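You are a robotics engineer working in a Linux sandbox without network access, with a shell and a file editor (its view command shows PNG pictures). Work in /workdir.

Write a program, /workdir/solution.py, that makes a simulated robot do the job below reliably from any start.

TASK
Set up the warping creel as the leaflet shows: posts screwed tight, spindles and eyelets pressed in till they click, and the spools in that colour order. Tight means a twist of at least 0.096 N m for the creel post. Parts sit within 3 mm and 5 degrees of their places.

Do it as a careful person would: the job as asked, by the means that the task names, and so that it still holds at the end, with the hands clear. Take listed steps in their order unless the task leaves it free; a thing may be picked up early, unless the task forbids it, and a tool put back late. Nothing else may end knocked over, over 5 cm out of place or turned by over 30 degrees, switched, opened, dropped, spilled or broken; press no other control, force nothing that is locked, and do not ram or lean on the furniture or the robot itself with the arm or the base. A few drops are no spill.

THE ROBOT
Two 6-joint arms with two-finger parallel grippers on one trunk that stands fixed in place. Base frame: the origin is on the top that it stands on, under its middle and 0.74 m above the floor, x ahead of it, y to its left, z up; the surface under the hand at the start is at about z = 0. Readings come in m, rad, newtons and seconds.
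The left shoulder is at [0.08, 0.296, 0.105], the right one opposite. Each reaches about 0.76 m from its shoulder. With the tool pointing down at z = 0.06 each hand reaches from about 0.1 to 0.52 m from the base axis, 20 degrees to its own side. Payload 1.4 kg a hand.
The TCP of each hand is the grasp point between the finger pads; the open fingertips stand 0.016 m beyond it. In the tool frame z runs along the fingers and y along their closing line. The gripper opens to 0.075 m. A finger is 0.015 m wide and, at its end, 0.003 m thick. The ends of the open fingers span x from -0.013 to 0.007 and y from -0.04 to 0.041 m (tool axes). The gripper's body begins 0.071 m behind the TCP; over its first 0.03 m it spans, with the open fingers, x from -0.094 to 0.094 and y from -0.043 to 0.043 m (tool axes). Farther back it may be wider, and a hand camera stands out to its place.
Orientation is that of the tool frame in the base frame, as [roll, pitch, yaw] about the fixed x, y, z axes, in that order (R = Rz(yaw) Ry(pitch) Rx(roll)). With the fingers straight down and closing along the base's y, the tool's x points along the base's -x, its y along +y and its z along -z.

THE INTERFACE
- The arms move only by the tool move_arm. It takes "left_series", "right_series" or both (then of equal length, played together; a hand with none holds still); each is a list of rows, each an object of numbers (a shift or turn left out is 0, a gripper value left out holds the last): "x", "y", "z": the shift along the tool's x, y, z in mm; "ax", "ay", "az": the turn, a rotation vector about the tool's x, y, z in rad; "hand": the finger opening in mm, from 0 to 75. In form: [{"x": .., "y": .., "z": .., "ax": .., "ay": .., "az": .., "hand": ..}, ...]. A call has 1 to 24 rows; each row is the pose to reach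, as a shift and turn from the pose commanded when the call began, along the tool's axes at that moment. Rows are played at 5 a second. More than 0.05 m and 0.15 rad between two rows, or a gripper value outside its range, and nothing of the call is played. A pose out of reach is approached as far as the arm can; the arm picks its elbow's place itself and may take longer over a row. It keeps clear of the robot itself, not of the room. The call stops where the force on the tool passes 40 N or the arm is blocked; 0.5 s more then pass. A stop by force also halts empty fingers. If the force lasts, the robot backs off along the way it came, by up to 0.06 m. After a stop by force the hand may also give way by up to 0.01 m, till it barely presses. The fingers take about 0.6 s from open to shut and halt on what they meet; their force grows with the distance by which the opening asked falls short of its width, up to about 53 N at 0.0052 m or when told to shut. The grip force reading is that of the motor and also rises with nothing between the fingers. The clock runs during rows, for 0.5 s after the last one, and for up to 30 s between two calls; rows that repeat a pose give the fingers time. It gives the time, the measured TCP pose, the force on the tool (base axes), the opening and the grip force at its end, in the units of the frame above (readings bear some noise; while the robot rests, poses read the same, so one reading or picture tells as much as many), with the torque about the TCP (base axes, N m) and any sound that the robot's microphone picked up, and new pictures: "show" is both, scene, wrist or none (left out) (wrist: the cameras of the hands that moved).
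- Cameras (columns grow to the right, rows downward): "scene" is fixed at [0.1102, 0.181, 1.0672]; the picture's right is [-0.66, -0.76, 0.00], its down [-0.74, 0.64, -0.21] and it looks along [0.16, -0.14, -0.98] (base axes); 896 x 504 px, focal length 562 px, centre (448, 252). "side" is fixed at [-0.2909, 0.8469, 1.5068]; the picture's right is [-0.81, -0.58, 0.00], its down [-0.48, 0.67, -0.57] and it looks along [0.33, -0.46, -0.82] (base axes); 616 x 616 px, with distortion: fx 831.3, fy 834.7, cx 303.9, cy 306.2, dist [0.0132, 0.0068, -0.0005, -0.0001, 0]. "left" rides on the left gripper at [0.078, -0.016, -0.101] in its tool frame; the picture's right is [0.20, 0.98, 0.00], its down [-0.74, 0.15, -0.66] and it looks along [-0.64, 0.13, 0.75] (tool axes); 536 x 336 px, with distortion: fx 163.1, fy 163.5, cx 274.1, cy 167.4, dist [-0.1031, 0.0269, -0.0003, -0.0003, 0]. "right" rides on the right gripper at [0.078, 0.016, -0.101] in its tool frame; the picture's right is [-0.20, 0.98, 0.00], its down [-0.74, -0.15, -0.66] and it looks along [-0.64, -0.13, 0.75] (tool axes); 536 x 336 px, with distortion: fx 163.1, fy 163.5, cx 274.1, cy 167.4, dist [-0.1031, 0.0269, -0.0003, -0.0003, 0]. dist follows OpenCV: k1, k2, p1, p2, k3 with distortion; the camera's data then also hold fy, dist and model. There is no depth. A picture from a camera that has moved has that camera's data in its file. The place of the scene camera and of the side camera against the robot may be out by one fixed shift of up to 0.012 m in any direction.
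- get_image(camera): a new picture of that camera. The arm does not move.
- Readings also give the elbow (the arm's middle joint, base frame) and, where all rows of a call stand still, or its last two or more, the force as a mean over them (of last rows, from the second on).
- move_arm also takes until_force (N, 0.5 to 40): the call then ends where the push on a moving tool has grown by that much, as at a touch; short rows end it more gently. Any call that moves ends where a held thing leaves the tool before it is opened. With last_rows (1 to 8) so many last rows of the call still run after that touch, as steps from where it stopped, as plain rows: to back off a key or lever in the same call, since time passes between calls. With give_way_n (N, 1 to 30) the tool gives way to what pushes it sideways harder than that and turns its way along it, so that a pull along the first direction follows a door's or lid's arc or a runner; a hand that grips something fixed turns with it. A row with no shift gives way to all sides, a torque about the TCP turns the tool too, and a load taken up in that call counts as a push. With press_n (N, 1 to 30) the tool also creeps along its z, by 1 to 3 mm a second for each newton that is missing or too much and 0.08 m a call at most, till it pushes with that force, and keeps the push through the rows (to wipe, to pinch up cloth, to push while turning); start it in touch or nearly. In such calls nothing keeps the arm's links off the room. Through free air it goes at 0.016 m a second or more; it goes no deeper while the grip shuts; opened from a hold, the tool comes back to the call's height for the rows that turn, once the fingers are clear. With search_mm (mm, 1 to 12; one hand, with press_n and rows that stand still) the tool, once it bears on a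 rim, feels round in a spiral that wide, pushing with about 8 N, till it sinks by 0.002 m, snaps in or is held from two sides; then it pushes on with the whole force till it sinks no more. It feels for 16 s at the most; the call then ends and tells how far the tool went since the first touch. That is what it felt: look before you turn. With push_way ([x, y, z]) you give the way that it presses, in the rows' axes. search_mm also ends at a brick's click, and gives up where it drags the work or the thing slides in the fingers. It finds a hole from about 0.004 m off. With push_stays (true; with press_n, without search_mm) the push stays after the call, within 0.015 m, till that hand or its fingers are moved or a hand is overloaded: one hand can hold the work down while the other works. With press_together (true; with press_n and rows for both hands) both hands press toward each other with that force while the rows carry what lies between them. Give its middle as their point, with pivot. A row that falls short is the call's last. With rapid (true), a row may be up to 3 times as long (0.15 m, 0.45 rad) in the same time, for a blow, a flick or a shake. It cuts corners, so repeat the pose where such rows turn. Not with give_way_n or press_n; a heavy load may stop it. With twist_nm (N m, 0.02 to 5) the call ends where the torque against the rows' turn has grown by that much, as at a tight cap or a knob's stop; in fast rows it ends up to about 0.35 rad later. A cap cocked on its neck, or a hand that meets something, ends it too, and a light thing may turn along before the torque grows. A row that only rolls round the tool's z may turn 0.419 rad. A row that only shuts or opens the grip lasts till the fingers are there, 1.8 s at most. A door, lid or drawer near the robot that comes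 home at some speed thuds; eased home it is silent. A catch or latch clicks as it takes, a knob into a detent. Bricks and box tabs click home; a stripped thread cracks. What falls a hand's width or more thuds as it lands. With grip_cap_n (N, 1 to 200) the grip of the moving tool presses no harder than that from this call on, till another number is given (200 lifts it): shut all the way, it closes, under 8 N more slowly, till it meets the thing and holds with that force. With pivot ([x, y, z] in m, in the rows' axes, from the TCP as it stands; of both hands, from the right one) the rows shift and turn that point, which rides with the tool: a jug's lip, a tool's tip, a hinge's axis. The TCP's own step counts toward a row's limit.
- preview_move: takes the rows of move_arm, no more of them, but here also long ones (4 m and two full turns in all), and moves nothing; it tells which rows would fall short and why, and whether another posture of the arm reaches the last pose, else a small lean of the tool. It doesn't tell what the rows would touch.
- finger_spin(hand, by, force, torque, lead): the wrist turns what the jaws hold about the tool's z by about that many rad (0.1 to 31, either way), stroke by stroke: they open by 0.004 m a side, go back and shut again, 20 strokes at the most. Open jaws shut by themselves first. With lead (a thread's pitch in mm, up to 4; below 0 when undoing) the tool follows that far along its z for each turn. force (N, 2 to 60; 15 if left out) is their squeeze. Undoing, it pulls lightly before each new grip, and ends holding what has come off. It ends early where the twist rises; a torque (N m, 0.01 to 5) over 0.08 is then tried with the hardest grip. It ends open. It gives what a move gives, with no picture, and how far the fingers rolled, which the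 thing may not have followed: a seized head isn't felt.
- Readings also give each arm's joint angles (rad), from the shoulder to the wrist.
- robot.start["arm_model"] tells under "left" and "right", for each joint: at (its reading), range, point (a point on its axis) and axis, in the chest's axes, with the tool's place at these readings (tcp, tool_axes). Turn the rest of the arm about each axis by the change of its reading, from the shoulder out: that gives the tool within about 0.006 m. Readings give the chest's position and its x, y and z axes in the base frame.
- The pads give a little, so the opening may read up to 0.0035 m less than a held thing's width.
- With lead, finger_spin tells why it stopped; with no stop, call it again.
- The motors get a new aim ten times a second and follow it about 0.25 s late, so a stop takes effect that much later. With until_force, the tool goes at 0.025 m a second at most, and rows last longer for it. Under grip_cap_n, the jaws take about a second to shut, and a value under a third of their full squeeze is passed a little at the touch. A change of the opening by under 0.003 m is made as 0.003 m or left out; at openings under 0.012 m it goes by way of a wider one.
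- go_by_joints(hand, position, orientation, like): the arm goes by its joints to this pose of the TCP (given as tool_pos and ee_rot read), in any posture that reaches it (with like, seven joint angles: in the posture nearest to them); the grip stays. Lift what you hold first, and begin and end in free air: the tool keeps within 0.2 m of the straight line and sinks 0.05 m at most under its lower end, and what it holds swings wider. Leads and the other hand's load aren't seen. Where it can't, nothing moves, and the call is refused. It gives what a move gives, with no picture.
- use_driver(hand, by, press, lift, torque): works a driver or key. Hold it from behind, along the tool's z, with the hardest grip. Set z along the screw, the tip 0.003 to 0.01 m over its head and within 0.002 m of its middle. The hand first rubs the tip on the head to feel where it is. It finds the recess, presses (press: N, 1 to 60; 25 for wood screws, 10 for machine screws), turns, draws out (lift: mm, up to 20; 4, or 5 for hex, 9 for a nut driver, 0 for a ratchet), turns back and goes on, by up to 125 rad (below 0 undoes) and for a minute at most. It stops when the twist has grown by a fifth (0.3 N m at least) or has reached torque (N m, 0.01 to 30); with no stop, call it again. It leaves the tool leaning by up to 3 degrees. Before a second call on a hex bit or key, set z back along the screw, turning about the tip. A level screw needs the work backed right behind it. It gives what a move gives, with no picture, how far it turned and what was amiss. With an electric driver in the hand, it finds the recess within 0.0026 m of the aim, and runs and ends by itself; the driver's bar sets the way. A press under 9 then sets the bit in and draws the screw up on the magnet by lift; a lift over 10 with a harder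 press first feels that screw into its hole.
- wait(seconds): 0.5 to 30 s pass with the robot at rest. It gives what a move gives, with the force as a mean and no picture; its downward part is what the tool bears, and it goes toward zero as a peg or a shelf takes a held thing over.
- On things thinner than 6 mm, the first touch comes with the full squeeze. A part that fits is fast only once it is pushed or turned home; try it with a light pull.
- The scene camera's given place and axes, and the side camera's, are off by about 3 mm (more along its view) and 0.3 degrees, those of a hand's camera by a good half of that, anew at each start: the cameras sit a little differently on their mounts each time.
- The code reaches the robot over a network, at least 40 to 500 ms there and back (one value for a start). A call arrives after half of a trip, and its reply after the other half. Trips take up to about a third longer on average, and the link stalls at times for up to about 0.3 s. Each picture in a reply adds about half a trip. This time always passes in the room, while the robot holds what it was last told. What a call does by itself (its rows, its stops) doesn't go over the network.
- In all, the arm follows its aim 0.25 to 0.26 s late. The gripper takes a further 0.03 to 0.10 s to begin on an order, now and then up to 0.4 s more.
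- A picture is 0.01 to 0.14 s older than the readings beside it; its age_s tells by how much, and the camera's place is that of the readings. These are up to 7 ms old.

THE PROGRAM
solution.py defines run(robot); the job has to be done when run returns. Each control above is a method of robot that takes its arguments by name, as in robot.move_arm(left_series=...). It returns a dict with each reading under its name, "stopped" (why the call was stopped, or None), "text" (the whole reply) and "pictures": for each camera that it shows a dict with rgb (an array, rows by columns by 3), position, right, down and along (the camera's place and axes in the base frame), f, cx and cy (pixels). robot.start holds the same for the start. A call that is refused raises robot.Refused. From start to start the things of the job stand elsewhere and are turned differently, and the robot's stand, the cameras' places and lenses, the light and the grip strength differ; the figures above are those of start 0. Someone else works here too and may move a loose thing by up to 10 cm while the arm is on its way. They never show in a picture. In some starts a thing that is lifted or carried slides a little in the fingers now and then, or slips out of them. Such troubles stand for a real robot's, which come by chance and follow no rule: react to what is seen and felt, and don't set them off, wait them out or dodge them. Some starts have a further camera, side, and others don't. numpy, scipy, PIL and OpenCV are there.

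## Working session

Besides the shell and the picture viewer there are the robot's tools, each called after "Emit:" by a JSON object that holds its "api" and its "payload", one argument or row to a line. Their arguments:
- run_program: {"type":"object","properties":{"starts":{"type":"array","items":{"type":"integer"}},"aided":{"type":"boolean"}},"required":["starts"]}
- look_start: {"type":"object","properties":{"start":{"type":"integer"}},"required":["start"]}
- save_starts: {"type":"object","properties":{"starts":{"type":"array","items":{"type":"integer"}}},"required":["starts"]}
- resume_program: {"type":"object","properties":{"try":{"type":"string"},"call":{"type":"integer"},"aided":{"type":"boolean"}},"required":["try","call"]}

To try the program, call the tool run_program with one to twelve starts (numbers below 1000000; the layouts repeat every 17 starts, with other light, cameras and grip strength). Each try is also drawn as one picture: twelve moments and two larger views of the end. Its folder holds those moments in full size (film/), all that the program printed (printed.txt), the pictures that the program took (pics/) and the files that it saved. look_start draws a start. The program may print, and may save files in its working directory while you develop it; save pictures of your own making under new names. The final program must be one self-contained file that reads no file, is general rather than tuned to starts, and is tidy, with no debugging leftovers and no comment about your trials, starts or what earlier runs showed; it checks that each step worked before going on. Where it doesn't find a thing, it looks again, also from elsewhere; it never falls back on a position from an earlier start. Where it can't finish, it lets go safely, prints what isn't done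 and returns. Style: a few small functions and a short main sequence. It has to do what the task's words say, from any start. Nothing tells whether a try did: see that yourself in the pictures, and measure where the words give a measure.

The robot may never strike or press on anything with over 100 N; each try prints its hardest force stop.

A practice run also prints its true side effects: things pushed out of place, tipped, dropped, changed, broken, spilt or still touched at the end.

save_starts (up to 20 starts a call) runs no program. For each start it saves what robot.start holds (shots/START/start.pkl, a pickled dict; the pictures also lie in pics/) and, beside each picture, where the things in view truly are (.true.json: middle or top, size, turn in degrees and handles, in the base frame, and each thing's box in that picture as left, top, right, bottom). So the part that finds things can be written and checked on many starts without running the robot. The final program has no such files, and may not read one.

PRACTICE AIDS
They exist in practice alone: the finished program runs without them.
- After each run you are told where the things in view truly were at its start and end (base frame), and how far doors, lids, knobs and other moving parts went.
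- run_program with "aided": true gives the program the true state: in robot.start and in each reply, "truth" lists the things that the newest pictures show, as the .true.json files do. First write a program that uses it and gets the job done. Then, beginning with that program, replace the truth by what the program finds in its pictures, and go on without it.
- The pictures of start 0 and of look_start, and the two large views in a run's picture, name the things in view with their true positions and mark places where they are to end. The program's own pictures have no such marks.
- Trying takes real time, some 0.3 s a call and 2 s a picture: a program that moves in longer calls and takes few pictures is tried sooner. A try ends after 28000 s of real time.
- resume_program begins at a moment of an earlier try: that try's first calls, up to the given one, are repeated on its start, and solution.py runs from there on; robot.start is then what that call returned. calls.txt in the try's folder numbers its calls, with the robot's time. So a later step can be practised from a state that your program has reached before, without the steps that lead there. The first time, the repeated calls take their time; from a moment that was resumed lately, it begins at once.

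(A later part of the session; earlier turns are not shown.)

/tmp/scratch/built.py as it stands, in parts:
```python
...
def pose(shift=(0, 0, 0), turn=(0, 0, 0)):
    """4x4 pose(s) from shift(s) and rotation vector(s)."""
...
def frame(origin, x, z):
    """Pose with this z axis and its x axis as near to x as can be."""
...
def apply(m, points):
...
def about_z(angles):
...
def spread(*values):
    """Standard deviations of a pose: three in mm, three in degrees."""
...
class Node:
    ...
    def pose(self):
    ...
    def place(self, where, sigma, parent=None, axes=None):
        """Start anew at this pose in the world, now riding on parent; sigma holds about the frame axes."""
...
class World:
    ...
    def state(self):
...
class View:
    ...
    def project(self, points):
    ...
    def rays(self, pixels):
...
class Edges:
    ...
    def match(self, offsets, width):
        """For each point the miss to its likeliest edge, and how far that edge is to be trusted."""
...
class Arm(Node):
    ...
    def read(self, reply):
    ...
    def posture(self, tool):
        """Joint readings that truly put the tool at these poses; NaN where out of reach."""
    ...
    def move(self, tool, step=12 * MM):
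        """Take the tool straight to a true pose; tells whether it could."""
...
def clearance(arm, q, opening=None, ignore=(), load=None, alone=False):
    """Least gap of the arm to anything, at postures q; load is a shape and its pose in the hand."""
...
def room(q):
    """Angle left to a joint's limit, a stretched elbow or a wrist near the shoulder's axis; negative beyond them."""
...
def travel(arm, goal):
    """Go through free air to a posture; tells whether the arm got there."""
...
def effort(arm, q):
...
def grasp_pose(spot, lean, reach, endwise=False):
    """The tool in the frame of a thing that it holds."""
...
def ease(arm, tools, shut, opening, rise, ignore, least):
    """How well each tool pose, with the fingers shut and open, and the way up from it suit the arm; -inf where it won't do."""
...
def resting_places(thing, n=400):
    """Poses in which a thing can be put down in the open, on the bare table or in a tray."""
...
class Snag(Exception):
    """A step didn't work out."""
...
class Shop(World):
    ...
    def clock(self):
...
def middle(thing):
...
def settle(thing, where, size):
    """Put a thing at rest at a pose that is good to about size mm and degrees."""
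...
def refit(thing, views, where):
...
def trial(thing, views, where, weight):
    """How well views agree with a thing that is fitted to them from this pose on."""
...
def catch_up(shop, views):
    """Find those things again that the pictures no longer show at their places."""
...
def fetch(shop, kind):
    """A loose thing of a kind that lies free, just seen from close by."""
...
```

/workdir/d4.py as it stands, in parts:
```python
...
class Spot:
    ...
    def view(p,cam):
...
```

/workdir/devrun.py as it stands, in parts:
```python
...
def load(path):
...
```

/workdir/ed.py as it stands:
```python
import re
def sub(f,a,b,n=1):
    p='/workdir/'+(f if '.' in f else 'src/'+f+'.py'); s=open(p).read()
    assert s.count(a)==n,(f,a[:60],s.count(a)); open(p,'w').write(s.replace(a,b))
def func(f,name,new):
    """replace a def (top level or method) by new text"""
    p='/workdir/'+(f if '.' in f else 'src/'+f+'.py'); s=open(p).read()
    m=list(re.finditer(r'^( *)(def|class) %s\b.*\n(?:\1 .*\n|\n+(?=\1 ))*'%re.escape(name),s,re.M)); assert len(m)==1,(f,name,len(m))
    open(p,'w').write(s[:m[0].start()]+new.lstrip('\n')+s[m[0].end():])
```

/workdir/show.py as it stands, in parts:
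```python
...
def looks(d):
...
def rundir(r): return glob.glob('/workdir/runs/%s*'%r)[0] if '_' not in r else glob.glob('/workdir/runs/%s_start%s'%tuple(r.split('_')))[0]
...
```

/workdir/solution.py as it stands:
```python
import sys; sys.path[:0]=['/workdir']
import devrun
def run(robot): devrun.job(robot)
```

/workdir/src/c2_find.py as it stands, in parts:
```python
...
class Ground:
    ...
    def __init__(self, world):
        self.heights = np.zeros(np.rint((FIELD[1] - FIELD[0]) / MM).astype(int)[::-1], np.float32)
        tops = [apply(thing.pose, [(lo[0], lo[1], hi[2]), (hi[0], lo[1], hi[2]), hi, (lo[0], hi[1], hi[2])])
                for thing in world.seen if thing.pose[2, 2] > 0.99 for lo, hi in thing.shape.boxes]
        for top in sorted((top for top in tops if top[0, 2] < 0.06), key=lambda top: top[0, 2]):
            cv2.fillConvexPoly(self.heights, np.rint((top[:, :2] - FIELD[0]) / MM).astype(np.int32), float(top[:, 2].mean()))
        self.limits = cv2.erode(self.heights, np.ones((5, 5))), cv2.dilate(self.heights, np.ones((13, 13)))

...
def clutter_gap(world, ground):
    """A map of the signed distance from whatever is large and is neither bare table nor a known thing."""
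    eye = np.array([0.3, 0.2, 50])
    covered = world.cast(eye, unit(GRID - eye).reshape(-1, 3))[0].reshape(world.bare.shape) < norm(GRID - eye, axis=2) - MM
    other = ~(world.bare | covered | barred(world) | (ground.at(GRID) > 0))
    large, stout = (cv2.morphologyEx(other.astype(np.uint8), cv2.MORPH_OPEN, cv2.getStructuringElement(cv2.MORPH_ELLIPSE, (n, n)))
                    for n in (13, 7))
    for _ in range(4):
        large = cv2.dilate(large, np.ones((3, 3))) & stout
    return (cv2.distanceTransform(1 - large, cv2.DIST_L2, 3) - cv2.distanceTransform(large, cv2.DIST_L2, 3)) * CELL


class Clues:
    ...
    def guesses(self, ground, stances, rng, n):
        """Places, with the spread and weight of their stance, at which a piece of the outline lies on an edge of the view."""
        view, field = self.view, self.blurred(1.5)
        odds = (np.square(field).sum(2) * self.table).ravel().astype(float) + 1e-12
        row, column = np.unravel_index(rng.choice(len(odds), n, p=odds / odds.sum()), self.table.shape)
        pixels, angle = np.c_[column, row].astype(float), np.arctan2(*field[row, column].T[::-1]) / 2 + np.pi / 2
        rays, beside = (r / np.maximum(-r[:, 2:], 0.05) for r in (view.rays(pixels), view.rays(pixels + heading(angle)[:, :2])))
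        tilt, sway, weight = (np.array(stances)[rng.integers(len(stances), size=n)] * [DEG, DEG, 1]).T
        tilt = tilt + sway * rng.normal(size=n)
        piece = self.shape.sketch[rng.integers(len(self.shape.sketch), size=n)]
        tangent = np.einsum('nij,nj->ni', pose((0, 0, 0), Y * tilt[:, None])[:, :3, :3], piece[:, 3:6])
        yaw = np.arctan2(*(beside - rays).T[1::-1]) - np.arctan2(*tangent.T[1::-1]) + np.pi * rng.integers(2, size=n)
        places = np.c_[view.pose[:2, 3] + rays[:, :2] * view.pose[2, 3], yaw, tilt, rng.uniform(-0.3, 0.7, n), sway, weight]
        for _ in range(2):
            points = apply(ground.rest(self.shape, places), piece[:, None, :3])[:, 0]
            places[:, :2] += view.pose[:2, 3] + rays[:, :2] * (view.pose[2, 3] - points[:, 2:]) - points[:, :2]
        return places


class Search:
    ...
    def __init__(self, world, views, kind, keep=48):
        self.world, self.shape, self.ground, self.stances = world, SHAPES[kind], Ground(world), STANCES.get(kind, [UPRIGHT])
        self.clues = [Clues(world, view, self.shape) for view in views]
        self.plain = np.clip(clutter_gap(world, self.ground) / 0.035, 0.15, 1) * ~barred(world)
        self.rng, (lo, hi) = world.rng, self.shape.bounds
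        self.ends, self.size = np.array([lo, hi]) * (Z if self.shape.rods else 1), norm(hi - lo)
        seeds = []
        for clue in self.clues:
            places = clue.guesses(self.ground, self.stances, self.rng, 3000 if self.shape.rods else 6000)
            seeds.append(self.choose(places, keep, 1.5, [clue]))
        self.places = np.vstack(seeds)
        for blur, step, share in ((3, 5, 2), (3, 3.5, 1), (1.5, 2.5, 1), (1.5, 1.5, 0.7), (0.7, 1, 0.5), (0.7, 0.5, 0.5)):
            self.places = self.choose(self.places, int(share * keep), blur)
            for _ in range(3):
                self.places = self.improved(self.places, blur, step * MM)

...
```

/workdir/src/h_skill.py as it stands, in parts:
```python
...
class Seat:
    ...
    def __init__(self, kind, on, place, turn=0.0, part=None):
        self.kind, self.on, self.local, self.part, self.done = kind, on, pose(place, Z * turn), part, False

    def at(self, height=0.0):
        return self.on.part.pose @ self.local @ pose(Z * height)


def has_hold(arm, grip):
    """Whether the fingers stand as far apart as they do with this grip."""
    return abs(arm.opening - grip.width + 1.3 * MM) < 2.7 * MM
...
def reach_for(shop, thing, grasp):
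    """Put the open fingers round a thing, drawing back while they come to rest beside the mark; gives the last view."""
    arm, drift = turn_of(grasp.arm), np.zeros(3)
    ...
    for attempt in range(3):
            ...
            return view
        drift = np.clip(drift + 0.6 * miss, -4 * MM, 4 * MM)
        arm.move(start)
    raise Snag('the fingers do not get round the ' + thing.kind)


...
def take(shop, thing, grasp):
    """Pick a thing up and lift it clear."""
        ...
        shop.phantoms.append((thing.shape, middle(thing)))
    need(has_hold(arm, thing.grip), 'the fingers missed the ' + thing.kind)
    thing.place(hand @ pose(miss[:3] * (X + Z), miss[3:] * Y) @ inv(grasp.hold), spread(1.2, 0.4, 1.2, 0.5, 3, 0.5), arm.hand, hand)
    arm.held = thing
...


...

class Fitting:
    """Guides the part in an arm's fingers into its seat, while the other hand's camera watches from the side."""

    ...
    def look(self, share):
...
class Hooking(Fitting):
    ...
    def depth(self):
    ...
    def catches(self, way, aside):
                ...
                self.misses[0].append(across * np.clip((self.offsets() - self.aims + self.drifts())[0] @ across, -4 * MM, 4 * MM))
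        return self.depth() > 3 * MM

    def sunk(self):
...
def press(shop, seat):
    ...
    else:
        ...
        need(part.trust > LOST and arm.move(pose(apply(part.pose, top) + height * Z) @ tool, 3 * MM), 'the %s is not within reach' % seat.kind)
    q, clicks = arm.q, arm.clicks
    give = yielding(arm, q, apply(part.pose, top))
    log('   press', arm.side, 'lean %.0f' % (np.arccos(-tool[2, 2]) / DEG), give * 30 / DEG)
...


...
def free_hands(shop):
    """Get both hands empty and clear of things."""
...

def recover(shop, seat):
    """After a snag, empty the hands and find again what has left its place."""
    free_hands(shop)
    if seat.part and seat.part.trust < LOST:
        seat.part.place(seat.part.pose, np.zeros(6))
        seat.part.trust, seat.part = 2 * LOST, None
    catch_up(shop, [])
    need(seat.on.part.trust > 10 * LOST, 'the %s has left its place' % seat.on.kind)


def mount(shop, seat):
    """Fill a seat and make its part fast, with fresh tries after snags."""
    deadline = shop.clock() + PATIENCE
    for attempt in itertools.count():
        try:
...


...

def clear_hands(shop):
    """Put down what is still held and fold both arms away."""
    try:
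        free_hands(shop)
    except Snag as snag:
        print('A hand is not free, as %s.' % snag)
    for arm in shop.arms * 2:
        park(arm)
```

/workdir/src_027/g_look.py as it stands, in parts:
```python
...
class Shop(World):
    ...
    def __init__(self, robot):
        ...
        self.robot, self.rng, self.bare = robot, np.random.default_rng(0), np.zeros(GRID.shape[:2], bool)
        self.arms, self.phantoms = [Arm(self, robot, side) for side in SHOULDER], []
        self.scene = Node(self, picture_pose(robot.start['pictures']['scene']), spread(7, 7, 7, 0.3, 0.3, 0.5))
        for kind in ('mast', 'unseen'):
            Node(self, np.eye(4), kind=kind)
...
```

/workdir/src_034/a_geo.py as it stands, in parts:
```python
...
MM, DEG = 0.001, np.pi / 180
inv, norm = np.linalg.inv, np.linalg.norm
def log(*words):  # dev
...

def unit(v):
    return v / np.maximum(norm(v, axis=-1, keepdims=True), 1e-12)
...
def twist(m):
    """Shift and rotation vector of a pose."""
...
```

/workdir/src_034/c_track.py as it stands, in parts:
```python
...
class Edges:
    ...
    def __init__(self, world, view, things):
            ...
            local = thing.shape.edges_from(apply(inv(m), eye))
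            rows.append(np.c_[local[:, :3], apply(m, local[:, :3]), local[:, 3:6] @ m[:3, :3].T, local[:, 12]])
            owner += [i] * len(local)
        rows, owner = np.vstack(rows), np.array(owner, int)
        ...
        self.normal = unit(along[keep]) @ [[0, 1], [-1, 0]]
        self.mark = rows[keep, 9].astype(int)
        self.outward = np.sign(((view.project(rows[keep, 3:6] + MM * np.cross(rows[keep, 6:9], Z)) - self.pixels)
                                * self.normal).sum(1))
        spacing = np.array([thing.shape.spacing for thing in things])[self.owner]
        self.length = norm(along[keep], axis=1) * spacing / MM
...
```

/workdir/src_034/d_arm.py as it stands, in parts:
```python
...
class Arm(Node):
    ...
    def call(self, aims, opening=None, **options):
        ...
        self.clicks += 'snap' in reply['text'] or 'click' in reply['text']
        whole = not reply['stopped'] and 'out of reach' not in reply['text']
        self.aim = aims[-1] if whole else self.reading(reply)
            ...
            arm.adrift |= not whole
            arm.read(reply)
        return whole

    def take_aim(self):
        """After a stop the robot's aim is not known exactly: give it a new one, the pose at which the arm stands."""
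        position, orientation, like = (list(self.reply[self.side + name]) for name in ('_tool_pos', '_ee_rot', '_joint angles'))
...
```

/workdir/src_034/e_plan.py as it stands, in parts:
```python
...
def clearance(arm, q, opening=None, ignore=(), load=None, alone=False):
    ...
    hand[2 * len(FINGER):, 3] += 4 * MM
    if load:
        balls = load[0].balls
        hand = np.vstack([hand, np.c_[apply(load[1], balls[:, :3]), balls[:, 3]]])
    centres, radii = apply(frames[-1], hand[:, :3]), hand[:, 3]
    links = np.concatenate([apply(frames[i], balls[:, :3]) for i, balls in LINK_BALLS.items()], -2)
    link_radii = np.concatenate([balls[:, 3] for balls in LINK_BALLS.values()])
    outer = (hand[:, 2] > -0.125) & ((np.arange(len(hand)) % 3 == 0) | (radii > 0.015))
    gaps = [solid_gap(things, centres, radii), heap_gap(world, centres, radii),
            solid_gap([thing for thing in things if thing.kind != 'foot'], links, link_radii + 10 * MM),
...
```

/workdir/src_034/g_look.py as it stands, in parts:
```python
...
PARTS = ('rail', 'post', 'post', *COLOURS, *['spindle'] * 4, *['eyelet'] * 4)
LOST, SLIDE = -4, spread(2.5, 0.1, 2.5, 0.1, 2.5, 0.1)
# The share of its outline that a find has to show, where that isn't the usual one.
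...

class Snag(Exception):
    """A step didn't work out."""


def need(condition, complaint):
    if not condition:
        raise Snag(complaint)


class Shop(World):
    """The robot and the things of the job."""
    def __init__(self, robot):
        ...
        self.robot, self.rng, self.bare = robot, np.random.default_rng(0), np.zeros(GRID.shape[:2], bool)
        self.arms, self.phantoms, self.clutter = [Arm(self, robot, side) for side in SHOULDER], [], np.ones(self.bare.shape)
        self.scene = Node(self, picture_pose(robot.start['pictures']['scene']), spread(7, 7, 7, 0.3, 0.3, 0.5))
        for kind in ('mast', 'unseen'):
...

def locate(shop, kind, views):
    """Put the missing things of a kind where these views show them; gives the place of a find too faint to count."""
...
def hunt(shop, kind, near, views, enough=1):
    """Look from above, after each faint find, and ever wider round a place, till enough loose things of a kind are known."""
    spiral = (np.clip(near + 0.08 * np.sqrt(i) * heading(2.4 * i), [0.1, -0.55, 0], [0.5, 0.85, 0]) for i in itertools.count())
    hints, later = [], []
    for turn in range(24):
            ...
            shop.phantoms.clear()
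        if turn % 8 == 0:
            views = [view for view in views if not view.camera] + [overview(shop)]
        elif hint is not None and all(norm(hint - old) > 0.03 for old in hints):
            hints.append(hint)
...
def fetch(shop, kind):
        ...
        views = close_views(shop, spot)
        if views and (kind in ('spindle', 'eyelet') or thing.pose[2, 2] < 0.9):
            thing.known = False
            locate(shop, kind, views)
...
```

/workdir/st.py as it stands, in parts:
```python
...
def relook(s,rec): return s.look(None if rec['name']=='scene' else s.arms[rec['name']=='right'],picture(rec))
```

```bash
cd /workdir; cat lc.sh; cat show.py; cat st.py; cat t20.py; cat build.py
```

```text
#!/bin/bash
# compact log
W=${W:-120} ./lg.sh "$@" | grep -v -E "${X:-locate|push}" | sed -E 's/^ ?[0-9]+ [0-9]+ (near|sink|push)/\1/; s/^ ?([0-9]+) [0-9]+ unfitted look (.).*/U\1\2/; s/^ ?([0-9]+) [0-9]+ /\1 /' | awk '{ if ($1=="near"||$1=="sink"||$1=="push"||$1 ~ /^U[0-9]/) printf " | %s", $0; else printf "\n%s", $0}' | cut -c1-${C:-330}; echo
"""show.py RUN call... [-z kind] : overlays of recorded looks"""
import sys,glob,pickle; sys.path[:0]=['/workdir','/workdir/src']
from c_track import *
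from vis import overlay
from mont import mont
def looks(d):
    out=[]
    with open(d+'/looks.pkl','rb') as f:
        while True:
            try: out.append(pickle.load(f))
            except EOFError: break
    fs=sorted((f for f in glob.glob(d+'/pics/*.png') if not f.split('/')[-1].startswith('000')),key=lambda f:int(f.split('/')[-1].split('_')[0]))
    real=[r for r in out if r['n']>0]
    for r,f in zip(real[::-1],fs[::-1]): r['file']=f
    for r in out: r.setdefault('file',d+'/pics/000_scene.png')
    return out
def rundir(r): return glob.glob('/workdir/runs/%s*'%r)[0] if '_' not in r else glob.glob('/workdir/runs/%s_start%s'%tuple(r.split('_')))[0]
def rebuild(d,rec):
    w=World(); f=rec['file']
    v=View(dict(rgb=cv2.imread(f)[...,::-1].copy(),f=rec['focal'][0],fy=rec['focal'][1],cx=rec['centre'][0]+.5,cy=rec['centre'][1]+.5,dist=rec['dist']),Node(w,rec['pose']),np.unpackbits(rec['mask'])[:np.prod(rec['size'])].reshape(rec['size']))
    for t in rec['things']: Node(w,t[1],kind=t[0])
    return w,v
if __name__=='__main__':
    a=sys.argv[1:]; opt={}
    for k in('-z','-k','-c','-r','-w'):
        if k in a: i=a.index(k); opt[k]=a[i+1]; del a[i:i+2]
    d=rundir(a[0]); L=looks(d); want=[]
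    for x in a[1:]:
        lo,hi=(x.split('-')*2)[:2] if '-' in x else (x,x); want+=[r for r in L if int(lo)<=r['n']<=int(hi)]
    ims=[]
    for r in want:
        w,v=rebuild(d,r); k=float(opt.get('-k',1.5 if r['name']!='scene' else .9)); crop=None
        if '-z' in opt:
            z=opt['-z']
            if ',' in z: p=np.array(list(map(float,z.split(','))))/1000
            else: p=[apply(t[1],Z*SHAPES[t[0]].bounds[0,2]) for t in r['things'] if t[4]=='hand'][0]
            c=v.project(p); h=int(opt.get('-w',45)); c=np.clip(c,h,np.array(r['size'][::-1])-h); crop=[*(c-h),*(c+h)]; k=float(opt.get('-k',4))
        ims.append(overlay(v,w,k,crop=crop))
        if '-r' in opt: im=cv2.resize(v.rgb,None,fx=k,fy=k,interpolation=cv2.INTER_CUBIC)[...,::-1]; ims[-1]=im if crop is None else im[int(crop[1]*k):int(crop[3]*k),int(crop[0]*k):int(crop[2]*k)]
        print(r['n'],r['name'],r['fitted'],' '.join('%s:%.0f/%.0f'%(t[0][:3],t[3][1],t[3][0]) for t in r['things'] if t[3] is not None and t[3][0]>3))
    mont(ims,int(opt.get('-c',4 if '-z' in opt else 2)),'/workdir/v/m.png',labels=['%d %s'%(r['n'],r['name']) for r in want])
"""load the state before look n of a run, with its picture"""
import sys,pickle,zlib,io; sys.path[:0]=['/workdir','/workdir/src']
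from show import *
from h_skill import *
np.set_printoptions(precision=1,suppress=True,linewidth=170)
class U(pickle.Unpickler):
    def persistent_load(s,p): return SHAPES[p[1]] if p[0]=='shape' else p[1].astype(float) if p[0]=='cov' else dict(text=p[1]) if p[0]=='reply' else None
def state(d,n): return U(io.BytesIO(zlib.decompress(open('%s/st/%d.z'%(d,n),'rb').read()))).load()
def picture(rec): return dict(rgb=cv2.imread(rec['file'])[...,::-1].copy(),f=rec['focal'][0],fy=rec['focal'][1],cx=rec['centre'][0]+.5,cy=rec['centre'][1]+.5,dist=rec['dist'])
def relook(s,rec): return s.look(None if rec['name']=='scene' else s.arms[rec['name']=='right'],picture(rec))
import glob,re,sys
for d in sorted(glob.glob('/workdir/runs/%s_start*'%sys.argv[1])):
    print('==',d[-7:]); line=''
    for l in open(d+'/log.txt'):
        w=l[10:].strip(); nums=re.findall(r'-?\d+\.?\d*',w)
        if w.startswith('eyelet ['): print(line); line=l[:4]+' '+('L' if 'left' in w else 'R')+(' rest' if 'rest' in w else ''); on=1
        if not line: continue
        if w.startswith('gripped'): line+=' g'+nums[0]
        if w.startswith('hover'): line+=' H(%s %s %s)'%(nums[5],nums[7],nums[9])
        if w.startswith('hook'):
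            line+=' %s'%nums[2] if float(nums[2])>-3.5 else ' |%s:'%nums[1]
        if w.startswith('eased'): line+=' E%.1f'%(14-float(nums[2]))
        if w.startswith('sink'): line+=' s%.1f'%(14-float(nums[2]))
        if w.startswith('down'): line+=' D%.1f'%(14-float(nums[2]))
        if w.startswith('seated'): line+=' S%s'%nums[2]
        if 'snap' in w: line+=' snap'
        if w.startswith('SNAG') and 'click' not in w: line+=' '+w
    print(line)
"""dev: concatenates src into the final program"""
import re,ast,sys
ORDER='a_geo b_shape c_track c2_find d_arm e_plan f_grasp g_look h_skill i_main'.split()
out=[]
for name in ORDER:
    lines=[l for l in open('/workdir/src/%s.py'%name).read().split('\n') if not re.match(r'from [a-i]2?_\w+ import \*',l) and not l.endswith('# dev') and not re.match(r'\s*log\(',l)]
    out.append('\n'.join(lines).strip('\n'))
text='\n\n\n'.join(out)+'\n'
text=re.sub(r'\n{4,}','\n\n\n',text)
names=[t.id for n in ast.parse(text).body if isinstance(n,ast.Assign) for x in n.targets for t in ast.walk(x) if isinstance(t,ast.Name)]+[n.name for n in ast.parse(text).body if hasattr(n,'name')]
assert len(names)==len(set(names)),[n for n in names if names.count(n)>1]
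print('unused:',[n for n in names if len(re.findall(r'\b%s\b'%n,text))<2])
assert not re.search(r'(?<![\w.])log\(',text)
open(sys.argv[1] if len(sys.argv)>1 else '/workdir/solution.py','w').write(text); print(len(text.split('\n')),'lines',len(text),'bytes')
```

```bash
cd /workdir; python t20.py 034 | cut -c1-260; grep -n "hook\|hover\|eased\|sink\|down\|seated" runs/034_start80/log.txt | tail -32 | cut -c1-150
```

```text
== start73

 642 L g17.7 H(2.5 9.9 -89.5) |-0.6: -2.4 -1.9 3.2 E2.7 s3.4 s8.5 D8.9 S4.2 snap
 687 L g17.7 H(1.3 11.3 -96.) |-0.8: -0.7 2.8 E2.6 s7.4 D10.1 S3.9 snap
 738 L rest g10.7
 756 L g17.7 H(2. 8.6 -95.2) -2.8 -0.2 3.4 E3.9 s8.5 D10.3 S3.7 snap
 797 L rest g25.5
 818 L g17.7 H(1.1 9. -102.3) -2.8 -2.9 -1.9 -2.3 3.3 E4.3 D6.1 S0.5 snap
== start74

 738 L g17.6 H(-8.3 15.8 123.6) -3.3 -1.0 0.5 4.0 E3.7 s10.8 D11.1 S4.6 snap
 785 L g17.5 H(5.9 10.2 -95.9) -2.6 -1.4 -0.6 4.0 E3.8 s8.1 D11.3 S3.5 snap
 828 L g17.5 H(-1.3 18. -159.8) |0.8: -0.4 -0.7 -0.4 -0.1 0.2 1.7 -2.2 -0.9 -1.2 -0.9 -0.6 0.2 2.0 E3.7 s12.0 D11.9 S1.7 snap
 885 L rest g10.7
 902 L g17.7 H(2.5 10.7 -101.9) -3.3 -1.4 -1.0 -0.8 -0.3 -0.1 -0.5 |3.3: -1.2 -0.5 1.5 E3.2 s8.3 D9.4 S3.9 snap
== start75

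 703 R g17.6 H(1.3 12.7 -115.2) -2.2 -2.3 -3.0 -1.6 -1.2 3.2 E3.5 s6.0 D6.0 S4.9 snap
 746 R g2.2 SNAG the fingers missed the eyelet
 757 R rest g11.1 SNAG the eyelet did not come up
 771 R g17.6 H(3.7 10.7 -89.9) |-1.5: -0.8 -0.5 -0.2 0.8 0.9 0.6 |2.7: -1.9 -1.1 -0.3 0.7 E1.6 s3.5 s4.4 s6.3 D7.4 S4.4 snap
 837 L g17.6 H(-8.5 14.2 132.5) |0.5: -0.9 -1.9 -0.4 4.5 E2.2 s8.6 D11.7 S5.4 snap
 902 R g17.8 H(3. 9.1 -101.2) |-1.: -1.3 -0.4 0.5 3.6 E3.4 s4.8 s4.6 s5.9 D8.1 S4.3 snap
== start76

 684 R g17.7 H(1.4 8.8 -96.6) |-2.6: -1.3 -0.5 0.0 3.7 E3.7 s7.5 D7.7 S3.4 snap
 728 R g17.7 H(1.2 7.2 -89.7) |0.2: -1.8 -1.9 -0.9 4.2 E4.0 s8.0 D8.0 S4.6 snap
 771 R g17.7 H(2.2 14.1 -127.4) -2.6 -0.7 -0.4 0.1 0.8 2.2 E4.2 s9.1 D9.2 S4.2 snap
 815 R g17.7 H(3. 12.5 -120.3) |0.9: -0.0 0.8 1.2 4.3 E4.2 s9.3 D9.3 S5. snap
== start77

 679 R g17.5 H(5.6 14.4 -115.1) -1.5 -1.7 -2.3 -2.4 -2.0 -2.3 -2.5 |3.5: -1.5 -2.4 -2.6 2.1 E1.9 s4.5 s4.6 s4.7 s4.4 -2.1 -1.9 -2.7 -2.4 -2.4 -2.3 -2.4 -1.7 -1.9 -2.4 -2.2 -1.1 -0.4 -0.7 -3.2 -1.6 -2.2 -2.3 -2.4 -2.7 -2.5 H(6.9 15. -114.3) |-3.1: 0.4 0.4 0.7 0
 831 R g17.7 H(2.8 14.4 -125.8) |1.1: -0.3 -0.2 -0.1 4.6 E5.0 s9.9 D10.0 S4.6 snap
 876 R g17.5 H(2.4 19. -147.) -1.7 -1.5 -1.4 -1.7 -1.4 -0.9 3.2 E4.7 s11.5 D11.6 S1.5 snap
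 931 R rest g10.6
 949 R g17.8 H(3.6 7.8 -88.6) |-1.3: -0.0 0.1 -0.1 0.1 0.7 0.6 -2.7 -0.4 -0.5 -0.7 -0.6 -0.7 -0.6 |-1.3: -0.4 0.6 0.9 2.9 E5.0 s9.6 D9.6 S4.6 snap
1025 R g17.5 H(-8.2 14.1 129.2) |-1.5: -1.2 -1.2 -0.7 0.9 1.3 1.6 E1.2 s10.7 D10.3 S1. snap
== start78

 702 R rest g10.5
 722 L g17.5 H(3.1 16.2 -121.5) |-0.5: -0.6 1.9 2.6 E0.7 s9.3 D9.3 S4.8 snap
 771 R rest g25.4
 790 R g17.5 H(2.8 6.9 -96.) |-1.: 0.0 -0.4 0.0 1.0 0.3 -0.0 -1.0 -0.7 -1.2 -1.0 -0.4 -0.8 -1.4 0.7 2.3 0.7 1.6 3.6 3.0 2.9 -1.3 -1.6 -1.4 -1.3 -1.1 -1.3 -1.7 0.3 2.9 1.6 1.9 2.8 2.9 2.5 H(3. 5.9 -95.7) -0.5 -0.3 -0.1 3.3 E3.6 s6.9 D6.8 S4.6 snap
 880 R g17.5 H(3.7 9.3 -88.7) |1.1: -1.0 -0.9 -0.7 -0.5 4.5 E3.9 s8.5 D9.0 S4.8 snap
 924 R g17.5 H(5.6 12.4 -92.1) |1.5: 1.1 1.3 1.0 2.6 1.9 0.8 0.7 1.1 1.7 3.8 E7.4 s11.7 D11.2 S1.7 snap
== start79

 679 L rest g25.1
 699 R g17.8 H(3.2 7.3 -91.9) |1.5: -2.3 -2.5 -1.6 1.8 E1.7 s8.7 D8.5 S4. snap
 746 L rest g25.3
 768 L g17.8 H(3. 8.3 -96.2) |-0.9: -0.8 -1.2 -1.5 0.0 -0.4 -0.5 |2.6: -1.2 -0.1 3.3 E4.2 s8.6 D8.6 S4.2 snap
 822 L g17.6 H(3.3 12.5 -101.) |0.5: -2.7 -2.5 -1.8 2.0 E2.3 s9.1 D9.2 S4.6 snap
 868 R g17.6 H(2.7 7.2 -89.1) |-1.4: -0.1 -0.2 -0.0 0.4 0.2 -0.4 -2.9 -0.5 -0.6 -0.2 0.3 -0.6 -1.0 -3.1 -0.5 -0.6 1.7 4.6 E4.5 s8.4 D8.4 S4.7 snap
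== start80

 692 L g17.7 H(3.3 9.6 -92.7) -1.9 0.4 1.7 6.0 E6.2 s8.3 D8.7 S5. snap
 742 L g17.7 H(3.8 12.8 -125.2) |-2.2: -0.5 -1.7 -1.0 3.7 E2.8 s8.8 D8.9 S4.9 snap
 786 L g17.7 H(0.2 17.7 -155.8) |0.8: 0.1 0.2 0.1 0.5 0.8 1.9 |1.8: 0.0 0.1 -0.2 -0.2 -0.2 0.4 |-2.3: 0.1 1.1 0.5 -0.1 1.3 3.8 E3.9 s12.1 D12.0 S1.5 snap
 851 L rest g15.3
 869 L SNAG the fingers do not get round the eyelet
 885 L g18.0 H(3.3 11.6 -111.2) |-2.2: 2.5 3.6 4.4 3.7 3.7 3.4 E2.6 s2.1 s3.3 s4.1 s4.4 |1.3: 3.2 3.6 3.2 3.0 3.8 3.8 E3.6 s3.0 s4.4 s3.4 s4.3 |-4.2: 4.5 4.8 3.7 3.7 4.3 4.9 E4.8 s5.7 s7.8 D7.9 S2.7
== start82

 934 R rest g25.5
 951 L g17.4 H(-7.1 15.2 134.2) |-0.1: -1.4 -3.3 -2.0 4.2 E3.6 s12.2 D11.6 S1.4 snap
1000 L g17.6 H(-9.4 14.1 131.3) |-0.7: -0.8 -2.5 -1.5 3.7 E4.8 s11.9 D10.9 S1.6 snap
1045 L rest g10.6
1063 L g17.6 H(2.7 7.5 -95.3) |0.3: -0.6 0.1 5.4 E4.7 s9.9 D8.6 S4.5 snap
1108 L g17.4 H(3.6 15.3 -110.2) |-0.1: 0.3 0.6 0.7 0.4 -1.8 -1.2 |0.8: 0.5 1.1 2.4 0.1 -1.3 -1.1 |-3.3: -0.4 -0.8 -0.8 -1.2 -1.1 -1.3 |3.7: 0.7 1.6 2.4 1.8 0.5 -1.2 |-5.2: -0.1 -0.5 -0.9 -1.0 -1.2 -0.9 H(3.7 15.7 -110.) -2.8 -0.8 1.4 2.8 E4.0 s7.1 D12.3 S5.2 s
== start83

 697 L g17.8 H(3.9 12.1 -106.7) |-1.2: -0.6 -1.8 4.9 E5.2 s9.3 D9.5 S3.9 snap
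 740 L rest g25.9
 759 L g17.8 H(5. 8.5 -88.8) -2.9 2.1 3.1 4.0 6.7 E7.3 s7.0 s10.9 D10.8 S4.5 snap
 803 L g17.8 H(3.4 12.1 -90.3) -3.1 0.1 0.5 5.2 E5.6 s9.4 D9.6 S4.4 snap
 848 L g17.5 H(2. 19.2 -152.) |0.4: -0.8 -0.7 -0.8 0.3 0.7 0.9 |1.9: -1.0 -0.4 0.2 1.1 2.9 E4.8 s12.5 D12.5 S1.5 snap
388: 908 2188      hook [1.3 1.3] 3.7
389: 909 2189      hook [2.8 2.3] 3.7
390: 910 2191      hook [ 7.5 -0. ] 3.4
391: 912 2195      eased [-7.3 -2.2 11.4] [ 0.1  0.4 -0.4] 18.4
392: 913 2197      sink [ 3.2 -1.2 11.9] [-2.1  0.8 -1.3]
393: 914 2200      sink [ 5.9 -0.4 10.7] [-2.4 -1.3  3.4]
394: 915 2202      sink [ 1.9 -0.9  9.9] [3.4 0.7 2.7]
395: 916 2204      sink [3.5 0.3 9.6] [-2.2  0.5  1.3]
396: 919 2209      hook [-7.8  1.3] -5.7
397: 920 2211      hook [-8.8  2.1] 3.2
398: 921 2213      hook [-5.4  2.9] 3.6
399: 922 2214      hook [-3.2  2.4] 3.2
400: 923 2216      hook [1.7 3.6] 3.0
401: 924 2217      hook [3.6 4.3] 3.8
402: 925 2218      hook [6. 5.] 3.8
403: 927 2224      eased [-5.1 -6.4 10.4] [ 0.7  0.8 -0.6] 18.4
404: 928 2226      sink [ 5.4 -6.3 11. ] [-0.8 -0.3 -0.1]
405: 929 2228      sink [ 7.1 -6.5  9.6] [-0.8  0.7  4.8]
406: 930 2230      sink [ 3.7 -7.9 10.6] [ 1.9 -0.4  2.9]
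407: 931 2232      sink [ 5.1 -6.   9.7] [-1.7 -1.1  2.8]
408: 934 2238      hook [-7.5 -4.2] -5.2
409: 935 2240      hook [-7.9 -1.8] 4.5
410: 936 2241      hook [-5.8 -1.4] 4.8
411: 937 2243      hook [-2.9 -0.8] 3.7
412: 938 2244      hook [ 1.4 -1.2] 3.7
413: 939 2246      hook [ 4.1 -0.8] 4.3
414: 940 2247      hook [7.  0.4] 4.9
415: 942 2251      eased [-7.2 -1.7  9.2] [ 0.8  1.2 -0.6] 18.4
416: 943 2254      sink [ 2.4 -0.9  8.3] [-1.6 -0.9 -2.4]
417: 944 2256      sink [ 4.5 -0.1  6.2] [-2.3 -2.9  3.2]
418: 945 2257    down [5.3 0.1 6.1] [-2.3 -2.5  3.5]
419: 949 2262    seated [-0.  -0.   2.7 -0.   0.   0. ] 0.5540150723630017
```

```bash
cd /workdir; for f in runs/0[12]*/log.txt runs/03*/log.txt; do grep -n "left the tool" $f | while IFS=: read n rest; do echo "$f $(head -$n $f | grep -E ' (left|right) merit' | tail -1 | cut -c1-70) => ${rest:0:12} $(tail -n +$n $f | head -4 | grep -o 'thud')"; done; done
```

```text
runs/019_start40/log.txt  816 1719   eyelet [219.9 138.8  21.8] left merit 5.2 [-11.2   0.    6 =>  823 1737    thud
runs/021_start44/log.txt  115  323   post [314.  538.3 103.4] left merit 17.1 [ -4.    0.  125. =>  200  550    
runs/021_start45/log.txt  380  887   spindle [215.4 428.9  22. ] left merit 4.3 [   7.7    0.   =>  410  959    
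runs/022_start53/log.txt  474 1037   blue [ 433.4 -234.3   43.9] right merit 15.6 [ -6.6   0.   =>  483 1057    
runs/022_start56/log.txt  253  675   spindle [130.8 481.1  10.7] left merit 14.9 [ -8.4   0.    =>  261  694    
runs/022_start58/log.txt  656 1660   rail [306.8 581.6  18. ] left merit 12.8 [ -89.3    0.     =>  665 1682    
runs/034_start79/log.txt  605 1362   rail [357.  524.3  18. ] left merit 13.3 [ 23.4   0.   16. =>  613 1380    
runs/034_start82/log.txt  680 1694   rail [309.  674.5  18. ] left merit 8.9 [128.    0.   15.8 =>  688 1715    
```

```bash
cd /workdir; grep -n -A14 "left the tool" runs/034_start82/log.txt | cut -c1-170; ls runs/034_start82
```

```text
245: 688 1715    !! ['stopped in row 17 (left hand): the held thing left the tool; the commanded pose is now the measured one']
246- 694 1726    rescued [('spindle board', array([65.6,  7.2]), array([73.8, 47.5])), ('rail', array([53.6,  5.2]), array([67.1,  7.3]))]
247- 695 1726 SNAG the rail is not to be seen in the hand 
248- 697 1734    lost rail -8
249- 701 1747    locate rail [273.7 517.8  28. ] [0. 0. 1.] 19 0.79
250- 705 1757    locate rail [273.1 518.1  28. ] [0. 0. 1.] 56 0.73
251- 709 1764   rail [272.9 518.1  38. ] left merit 8.6 [-134.3    0.    19.5   -0.  -155.    -0. ] 
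252- 714 1778    reached [-1.1 -1.1 -0.4] [-0.9  0.2  1. ]
253- 715 1780    gripped 29.7 [-1.1  0.5 -1.5 -0.  -0.5 -0.4]
254- 723 1800    hover 0 0 [-2.4 -0.6 33.8] in hand [-130.6    0.9  -42.     0.4  154.6   -0.1]
255- 724 1804      near [-0.2  0.1 14.8]
256- 726 1804    hover 0 1 [-0.7  0.7 15.1] in hand [-130.3    1.   -42.3    0.5  154.6   -0.1]
257- 727 1809      sink 5 [-1.7  3.  13.2] [ 2.9 -2.2  3.9]
258- 730 1810    hover 0 2 [ 0.3  0.1 23.3] in hand [-130.3    1.   -42.3    0.5  154.7   -0.1]
259- 731 1816      near [ 0.5 -0.1 16.2]
calls.txt
ck0.pkl
ck1.pkl
ck10.pkl
ck11.pkl
ck12.pkl
ck13.pkl
ck14.pkl
ck2.pkl
ck3.pkl
ck4.pkl
ck5.pkl
ck6.pkl
ck7.pkl
ck8.pkl
ck9.pkl
cks.pkl
film
film.png
log.txt
looks.pkl
moves.pkl
pics
printed.txt
solution.py
src
st
```

```bash
cd /workdir; grep -c "did not click" runs/034_start*/log.txt; cat > /tmp/e.py <<'EOF'
from ed import *
# Snag / need move to the top
sub('g_look','''class Snag(Exception):
    """A step didn't work out."""


def need(condition, complaint):
    if not condition:
        raise Snag(complaint)


''','')
sub('a_geo','''def unit(v):''','''class Snag(Exception):
    """A step didn't work out."""


def need(condition, complaint):
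    if not condition:
        raise Snag(complaint)


def unit(v):''')
# A
sub('h_skill','''    need(has_hold(arm, thing.grip), 'the fingers missed the ' + thing.kind)
    thing.place(hand''','''    if not has_hold(arm, thing.grip):
        arm.grip(grasp.opening)
        raise Snag('the fingers missed the ' + thing.kind)
    thing.place(hand''')
# B
sub('c2_find',"clutter_gap(world, self.ground) / 0.035","clutter_gap(world, self.ground) / world.berth")
sub('g_look',"LOST, SLIDE = -4, spread","LOST, BERTH, SLIDE = -4, 0.035, spread")
sub('g_look',"""        self.arms, self.phantoms, self.clutter = [Arm(self, robot, side) for side in SHOULDER], [], np.ones(self.bare.shape)
""","""        self.arms, self.phantoms = [Arm(self, robot, side) for side in SHOULDER], []
        self.clutter, self.berth = np.ones(self.bare.shape), BERTH
""")
sub('g_look',"""        if turn % 8 == 0:
""","""        if turn % 8 == 0:
            shop.berth = min(shop.berth, BERTH / 3 ** (turn // 8))
""")
sub('g_look','''till enough loose things of a kind are known."""''','''till enough loose things of a kind are known.

    Finds within a berth of the clutter count for less; the longer the hunt takes, the narrower that berth is made."""''')
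sub('h_skill',"    deadline = shop.clock() + PATIENCE\n","    deadline, shop.berth = shop.clock() + PATIENCE, BERTH\n")
# C
sub('e_plan',"""    if load:
        balls = load[0].balls
        hand = np.vstack([hand, np.c_[apply(load[1], balls[:, :3]), balls[:, 3]]])
""","""    outer = hand[:, 2] > -0.125
    if load:
        balls = load[0].balls
        hand, outer = np.vstack([hand, np.c_[apply(load[1], balls[:, :3]), balls[:, 3]]]), np.r_[outer, [True] * len(balls)]
""")
sub('e_plan',"    outer = (hand[:, 2] > -0.125) & ((np.arange(len(hand)) % 3 == 0) | (radii > 0.015))\n","    outer &= (np.arange(len(hand)) % 3 == 0) | (radii > 0.015)\n")
sub('d_arm',"""not reply['stopped'] and 'out of reach' not in reply['text']""","""not (reply['stopped'] or 'out of reach' in reply['text'] or 'leant' in reply['text'])""")
# H
sub('d_arm',"""            arm.read(reply)
        return whole
""","""            arm.read(reply)
        if self.held and 'left the tool' in reply['text']:
            raise Snag('the %s slipped out of the fingers' % self.held.kind)
        return whole
""")
func('h_skill','clear_hands','''
def clear_hands(shop):
    """Put down what is still held and fold both arms away."""
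    for step, subject in [(free_hands, shop)] + [(park, arm) for arm in shop.arms * 2]:
        try:
            step(subject)
        except (Snag, ValueError, shop.robot.Refused) as snag:
            print('The hands may not be clear, as %s.' % snag)
''')
# D
sub('h_skill',"""        drift = np.clip(drift + 0.6 * miss, -4 * MM, 4 * MM)
        arm.move(start)
""","""        drift, force = np.clip(drift + 0.6 * miss, -4 * MM, 4 * MM), norm(arm.force)
        need(arm.move(start) and force < 14, 'something is in the way of the fingers')
""")
# E
sub('h_skill',"        return self.depth() > 3 * MM\n","        return self.depth() > 3 * MM and self.flat < 2 * MM\n")
# F
sub('c2_find',"sorted((top for top in tops if top[0, 2] < 0.06), key=lambda top: top[0, 2])","sorted(tops, key=lambda top: top[0, 2])")
sub('c2_find',"""        places = np.c_[view.pose[:2, 3] + rays[:, :2] * view.pose[2, 3], yaw,""","""        behind = view.pose[:3, 3] + unit(rays) * self.depth[row, column, None]
        places = np.c_[behind[:, :2], yaw,""")
sub('h_skill',"""        self.kind, self.on, self.local, self.part, self.done = kind, on, pose(place, Z * turn), part, False
""","""        self.kind, self.on, self.local, self.part = kind, on, pose(place, Z * turn), part
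        self.done, self.presses = False, 0
""")
sub('h_skill',"""        return self.on.part.pose @ self.local @ pose(Z * height)
""","""        return self.on.part.pose @ self.local @ pose(Z * height)

    def holds(self, thing):
        return thing.pose[2, 2] > 0.95 and norm((thing.pose - self.at())[:3, 3]) < 5 * MM
""")
sub('h_skill',"""    q, clicks = arm.q, arm.clicks
""","""    q, clicks, seat.presses = arm.q, arm.clicks, seat.presses + 1
""")
func('h_skill','recover','''
def recover(shop, seat):
    """After a snag, empty the hands and find again what has left its place; an eyelet that won't click may have."""
    free_hands(shop)
    if seat.part and (seat.part.trust < LOST or seat.kind == 'eyelet' and seat.presses > 2):
        part, trust = seat.part, seat.part.trust
        part.place(part.pose, np.zeros(6))
        part.trust, part.tries, seat.part, seat.presses = trust, -1, None, 0
    catch_up(shop, [])
    need(seat.on.part.trust > 10 * LOST, 'the %s has left its place' % seat.on.kind)
''')
sub('h_skill',"""    for _ in range(4):
        thing = fetch(shop, seat.kind)
""","""    for _ in range(6):
        thing = fetch(shop, seat.kind)
        if seat.holds(thing):
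            seat.part = thing
            return thing.place(seat.at(2 * MM), spread(0.3, 0.3, 2, 0.5, 0.5, 0), seat.on.part)
        if seat.kind == 'rail' and thing.pose[2, 2] < 0.7:
            tip_over(shop, thing)
            continue
""")
# G
sub('c_track',"""            rows.append(np.c_[local[:, :3], apply(m, local[:, :3]), local[:, 3:6] @ m[:3, :3].T, local[:, 12]])
""","""            ways = [way @ m[:3, :3].T for way in (local[:, 3:6], np.cross(local[:, 3:6], Z))]
            rows.append(np.hstack([local[:, :3], apply(m, local[:, :3]), *ways, local[:, 12:]]))
""")
sub('c_track',"""        self.mark = rows[keep, 9].astype(int)
        self.outward = np.sign(((view.project(rows[keep, 3:6] + MM * np.cross(rows[keep, 6:9], Z)) - self.pixels)
                                * self.normal).sum(1))
""","""        self.mark = rows[keep, 12].astype(int)
        self.outward = np.sign(((view.project(rows[keep, 3:6] + MM * rows[keep, 9:12]) - self.pixels) * self.normal).sum(1))
""")
sub('g_look','''def locate(shop, kind, views):''','''def section(rail):
    """The level frame in the middle of the rail, and the width and height of the rail as it lies."""
    size = np.diff(rail.shape.bounds, axis=0)[0, 1:]
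    return frame(middle(rail), rail.pose[:3, 0], Z), *(size if abs(rail.pose[2, 2]) > 0.7 else size[::-1])


def find_roll(rail, views):
    """Roll the model of the rail onto the face that the views show it to lie on."""
    level, width, height = section(rail)
    lie = inv(level) @ rail.pose
    poses = [level @ pose(Z * (k % 2) * (width - height) / 2, X * k * np.pi / 2) @ lie for k in range(4)]
    merits = [trial(rail, views, where, 1.1 if where[2, 2] > 0.7 else 1) for where in poses]
    log('   roll', [round(p[2, 2]) for p in poses], np.array(merits))
    if np.argmax(merits):
        refit(rail, views, poses[np.argmax(merits)])


def locate(shop, kind, views):''')
sub('g_look',"""        if views and (kind in ('spindle', 'eyelet') or thing.pose[2, 2] < 0.9):
""","""        if views and kind == 'rail':
            find_roll(thing, views)
        elif views and (kind in ('spindle', 'eyelet') or thing.pose[2, 2] < 0.9):
""")
sub('h_skill','''class Fitting:''','''def tip_over(shop, rail):
    """Give the rail a quarter turn toward lying with its holes up: stand it on an edge, past its balance, and let it go."""
    level, width, height = section(rail)
    grip, lie = GRIPS['rail']._replace(width=width), inv(level) @ rail.pose
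    holds = inv(lie) @ [about_z(yaw) @ grasp_pose((x, height / 2), lean * DEG, 0.008)
                        for yaw in (0, np.pi) for x in (0, 0.03, -0.03, 0.06, -0.06) for lean in range(-45, 46, 15)]
    grasp = max((Grasp(merit - 40 * abs(hold[0, 3]) - 3 * abs(hold[0, 2]), arm, grip, hold, width + grip.spare, np.eye(4))
                 for arm in shop.arms for hold, merit in
                 zip(holds, ease(arm, rail.pose @ holds, width, width + grip.spare, LIFT, [rail], 0))), key=lambda one: one.merit)
    need(np.isfinite(grasp.merit), 'the rail cannot be grasped')
    take(shop, rail, grasp)
    arm, ways = grasp.arm, [way for way in (1, -1) if way * lie[1, 2] > -0.7]
    edges = np.vstack([resting_places(rail, 1500) @ pose(way * height / 2 * Y) for way in ways])
    raise Snag('todo')


class Fitting:''')
EOF
python /tmp/e.py
```

```text
runs/034_start73/log.txt:0
runs/034_start74/log.txt:0
runs/034_start75/log.txt:0
runs/034_start76/log.txt:0
runs/034_start77/log.txt:0
runs/034_start78/log.txt:0
runs/034_start79/log.txt:0
runs/034_start80/log.txt:18
runs/034_start82/log.txt:0
runs/034_start83/log.txt:0
```

```bash
cd /workdir; cat > /tmp/e.py <<'EOF'
from ed import *
func('h_skill','tip_over','''
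def shallow_grasp(rail):
    """A grasp on the upper edges of the rail as it lies."""
    level, width, height = section(rail)
    grip, options = GRIPS['rail']._replace(width=width), []
    for arm, x in itertools.product(rail.world.arms, (0, 0.03, -0.03, 0.06, -0.06)):
        tools = level @ [about_z(yaw) @ grasp_pose((x, height / 2), lean * DEG, 0.008) for yaw in (0, np.pi) for lean in range(-45, 46, 15)]
        merits = ease(arm, tools, width, width + grip.spare, LIFT, [rail], 0) - 40 * abs(x) - 10 * tools[:, 2, 2]
        options.append(Grasp(merits.max(), arm, grip, inv(rail.pose) @ tools[merits.argmax()], width + grip.spare, np.eye(4)))
    return max(options, key=lambda grasp: grasp.merit)


def tip_over(shop, rail):
    """Give the rail a quarter turn toward lying with its holes up: stand it on an edge, past its balance, and let it go."""
    (level, width, height), grasp = section(rail), shallow_grasp(rail)
    need(np.isfinite(grasp.merit), 'the rail cannot be grasped')
    arm, lie, roll, opening = grasp.arm, inv(level) @ rail.pose, np.arctan2(width, height) + 10 * DEG, width + 0.008
    take(shop, rail, grasp)
    places, ways = resting_places(rail, 1500)[:, None], np.array([[way] for way in (1, -1) if way * lie[1, 2] > -0.7])
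    poised, fallen = (np.vstack(places @ pose(Z * (width * np.sin(angle) + height * np.cos(angle)) / 2 - shift * ways * Y, ways * angle * X) @ lie)
                      for angle, shift in ((roll, 0), (np.pi / 2, 0.01)))
    tools = poised @ inv(rail.local)
    q = arm.posture(np.array([pose(LIFT * Z) @ tools, tools, tools @ pose(-0.035 * Z)]))
    good = np.flatnonzero((room(q) > 0.06).all(0))[:300]
    need(len(good), 'there is no room to tip the rail over')
    gaps = np.array([clearance(arm, each[good], opening, alone=True) for each in q])
    merit = np.minimum(gaps - np.array([[20], [-3], [4]]) * MM, 3 * MM).min(0) - MM * effort(arm, q[0, good])
    log('   tip', len(good), np.sort(merit)[-3:] / MM, gaps[:, merit.argmax()] / MM)
    for i in good[np.argsort(-merit)[:min(np.sum(merit > -8 * MM), 5)]]:
        if travel(arm, q[0, i]):
            shop.look(arm)
            need(arm.move(pose(-1.5 * MM * Z) @ poised[i] @ inv(rail.local), 4 * MM), 'the rail was not put down')
            log('   poised', twist(inv(poised[i]) @ rail.pose) / spread(*[1] * 6), arm.force)
            arm.grip(opening)
            arm.held = None
            settle(rail, fallen[i], 2)
            arm.move(tools[i] @ pose(-0.035 * Z), 5 * MM)
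            return
    raise Snag('there is no room to tip the rail over')
''')
EOF
python /tmp/e.py; cat > t22.py <<'EOF'
"""offline: roll recognition on recorded close views of the rail"""
import sys,re; from st import *
import a_geo
for r in sys.argv[1:]:
    d=rundir(r); L=looks(d)
    for l in open(d+'/log.txt'):
        if re.match(r'\s*\d+\s+\d+\s+rail \[',l):
            n=int(l.split()[0]); recs=[x for x in L if x['n']<=n][-2:]
            s=state(d,recs[0]['n']); s.berth=.035
            if not hasattr(s,'clutter'): s.clutter=np.ones(s.bare.shape)
            v=[relook(s,recs[0])]
            s=state(d,recs[1]['n']); s.berth=.035
            v.append(relook(s,recs[1]))
            print(r,n,end=' '); find_roll(s['rail'],v)
EOF
export OMP_NUM_THREADS=1; python t22.py 034_73 034_74 034_75 034_76 034_77 034_78 034_79 034_80 034_82 034_83
```

```text
034_73 590    roll [1, 0, -1, 0] [117.5   5.5  74.4   0.7]
034_74 691    roll [1, 0, -1, 0] [80.9 19.8 41.1 15.2]
034_75 653    roll [1, 0, -1, 0] [132.6  -0.   64.5 -45.1]
034_76 631    roll [1, 0, -1, 0] [191.8  14.8 128.9  11.4]
034_77 614    roll [1, 0, -1, 0] [126.4   8.2  76.2   8.3]
034_78 653    roll [1, 0, -1, 0] [108.7   1.   58.4  13.6]
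034_79 605    roll [1, 0, -1, 0] [140.   26.7  88.7  27. ]
034_79 629    roll [1, 0, -1, 0] [98.7 -8.5 63.7 -4.3]
034_80 646    roll [1, 0, -1, 0] [100.   11.3  58.5  11.3]
034_82 680    roll [1, 0, -1, 0] [91.   9.  37.4  6.6]
034_82 709    roll [1, 0, -1, 0] [164.7   4.5 100.    7.4]
034_82 807    roll [1, 0, -1, 0] [84.3  6.5 58.   6.4]
034_82 843    roll [1, 0, -1, 0] [ 33.1 -10.7   4.7 -14.8]
034_82 855    roll [1, 0, -1, 0] [91.2 -4.2 55.   4.9]
034_83 649    roll [1, 0, -1, 0] [107.6  19.6  58.5  25.7]
```

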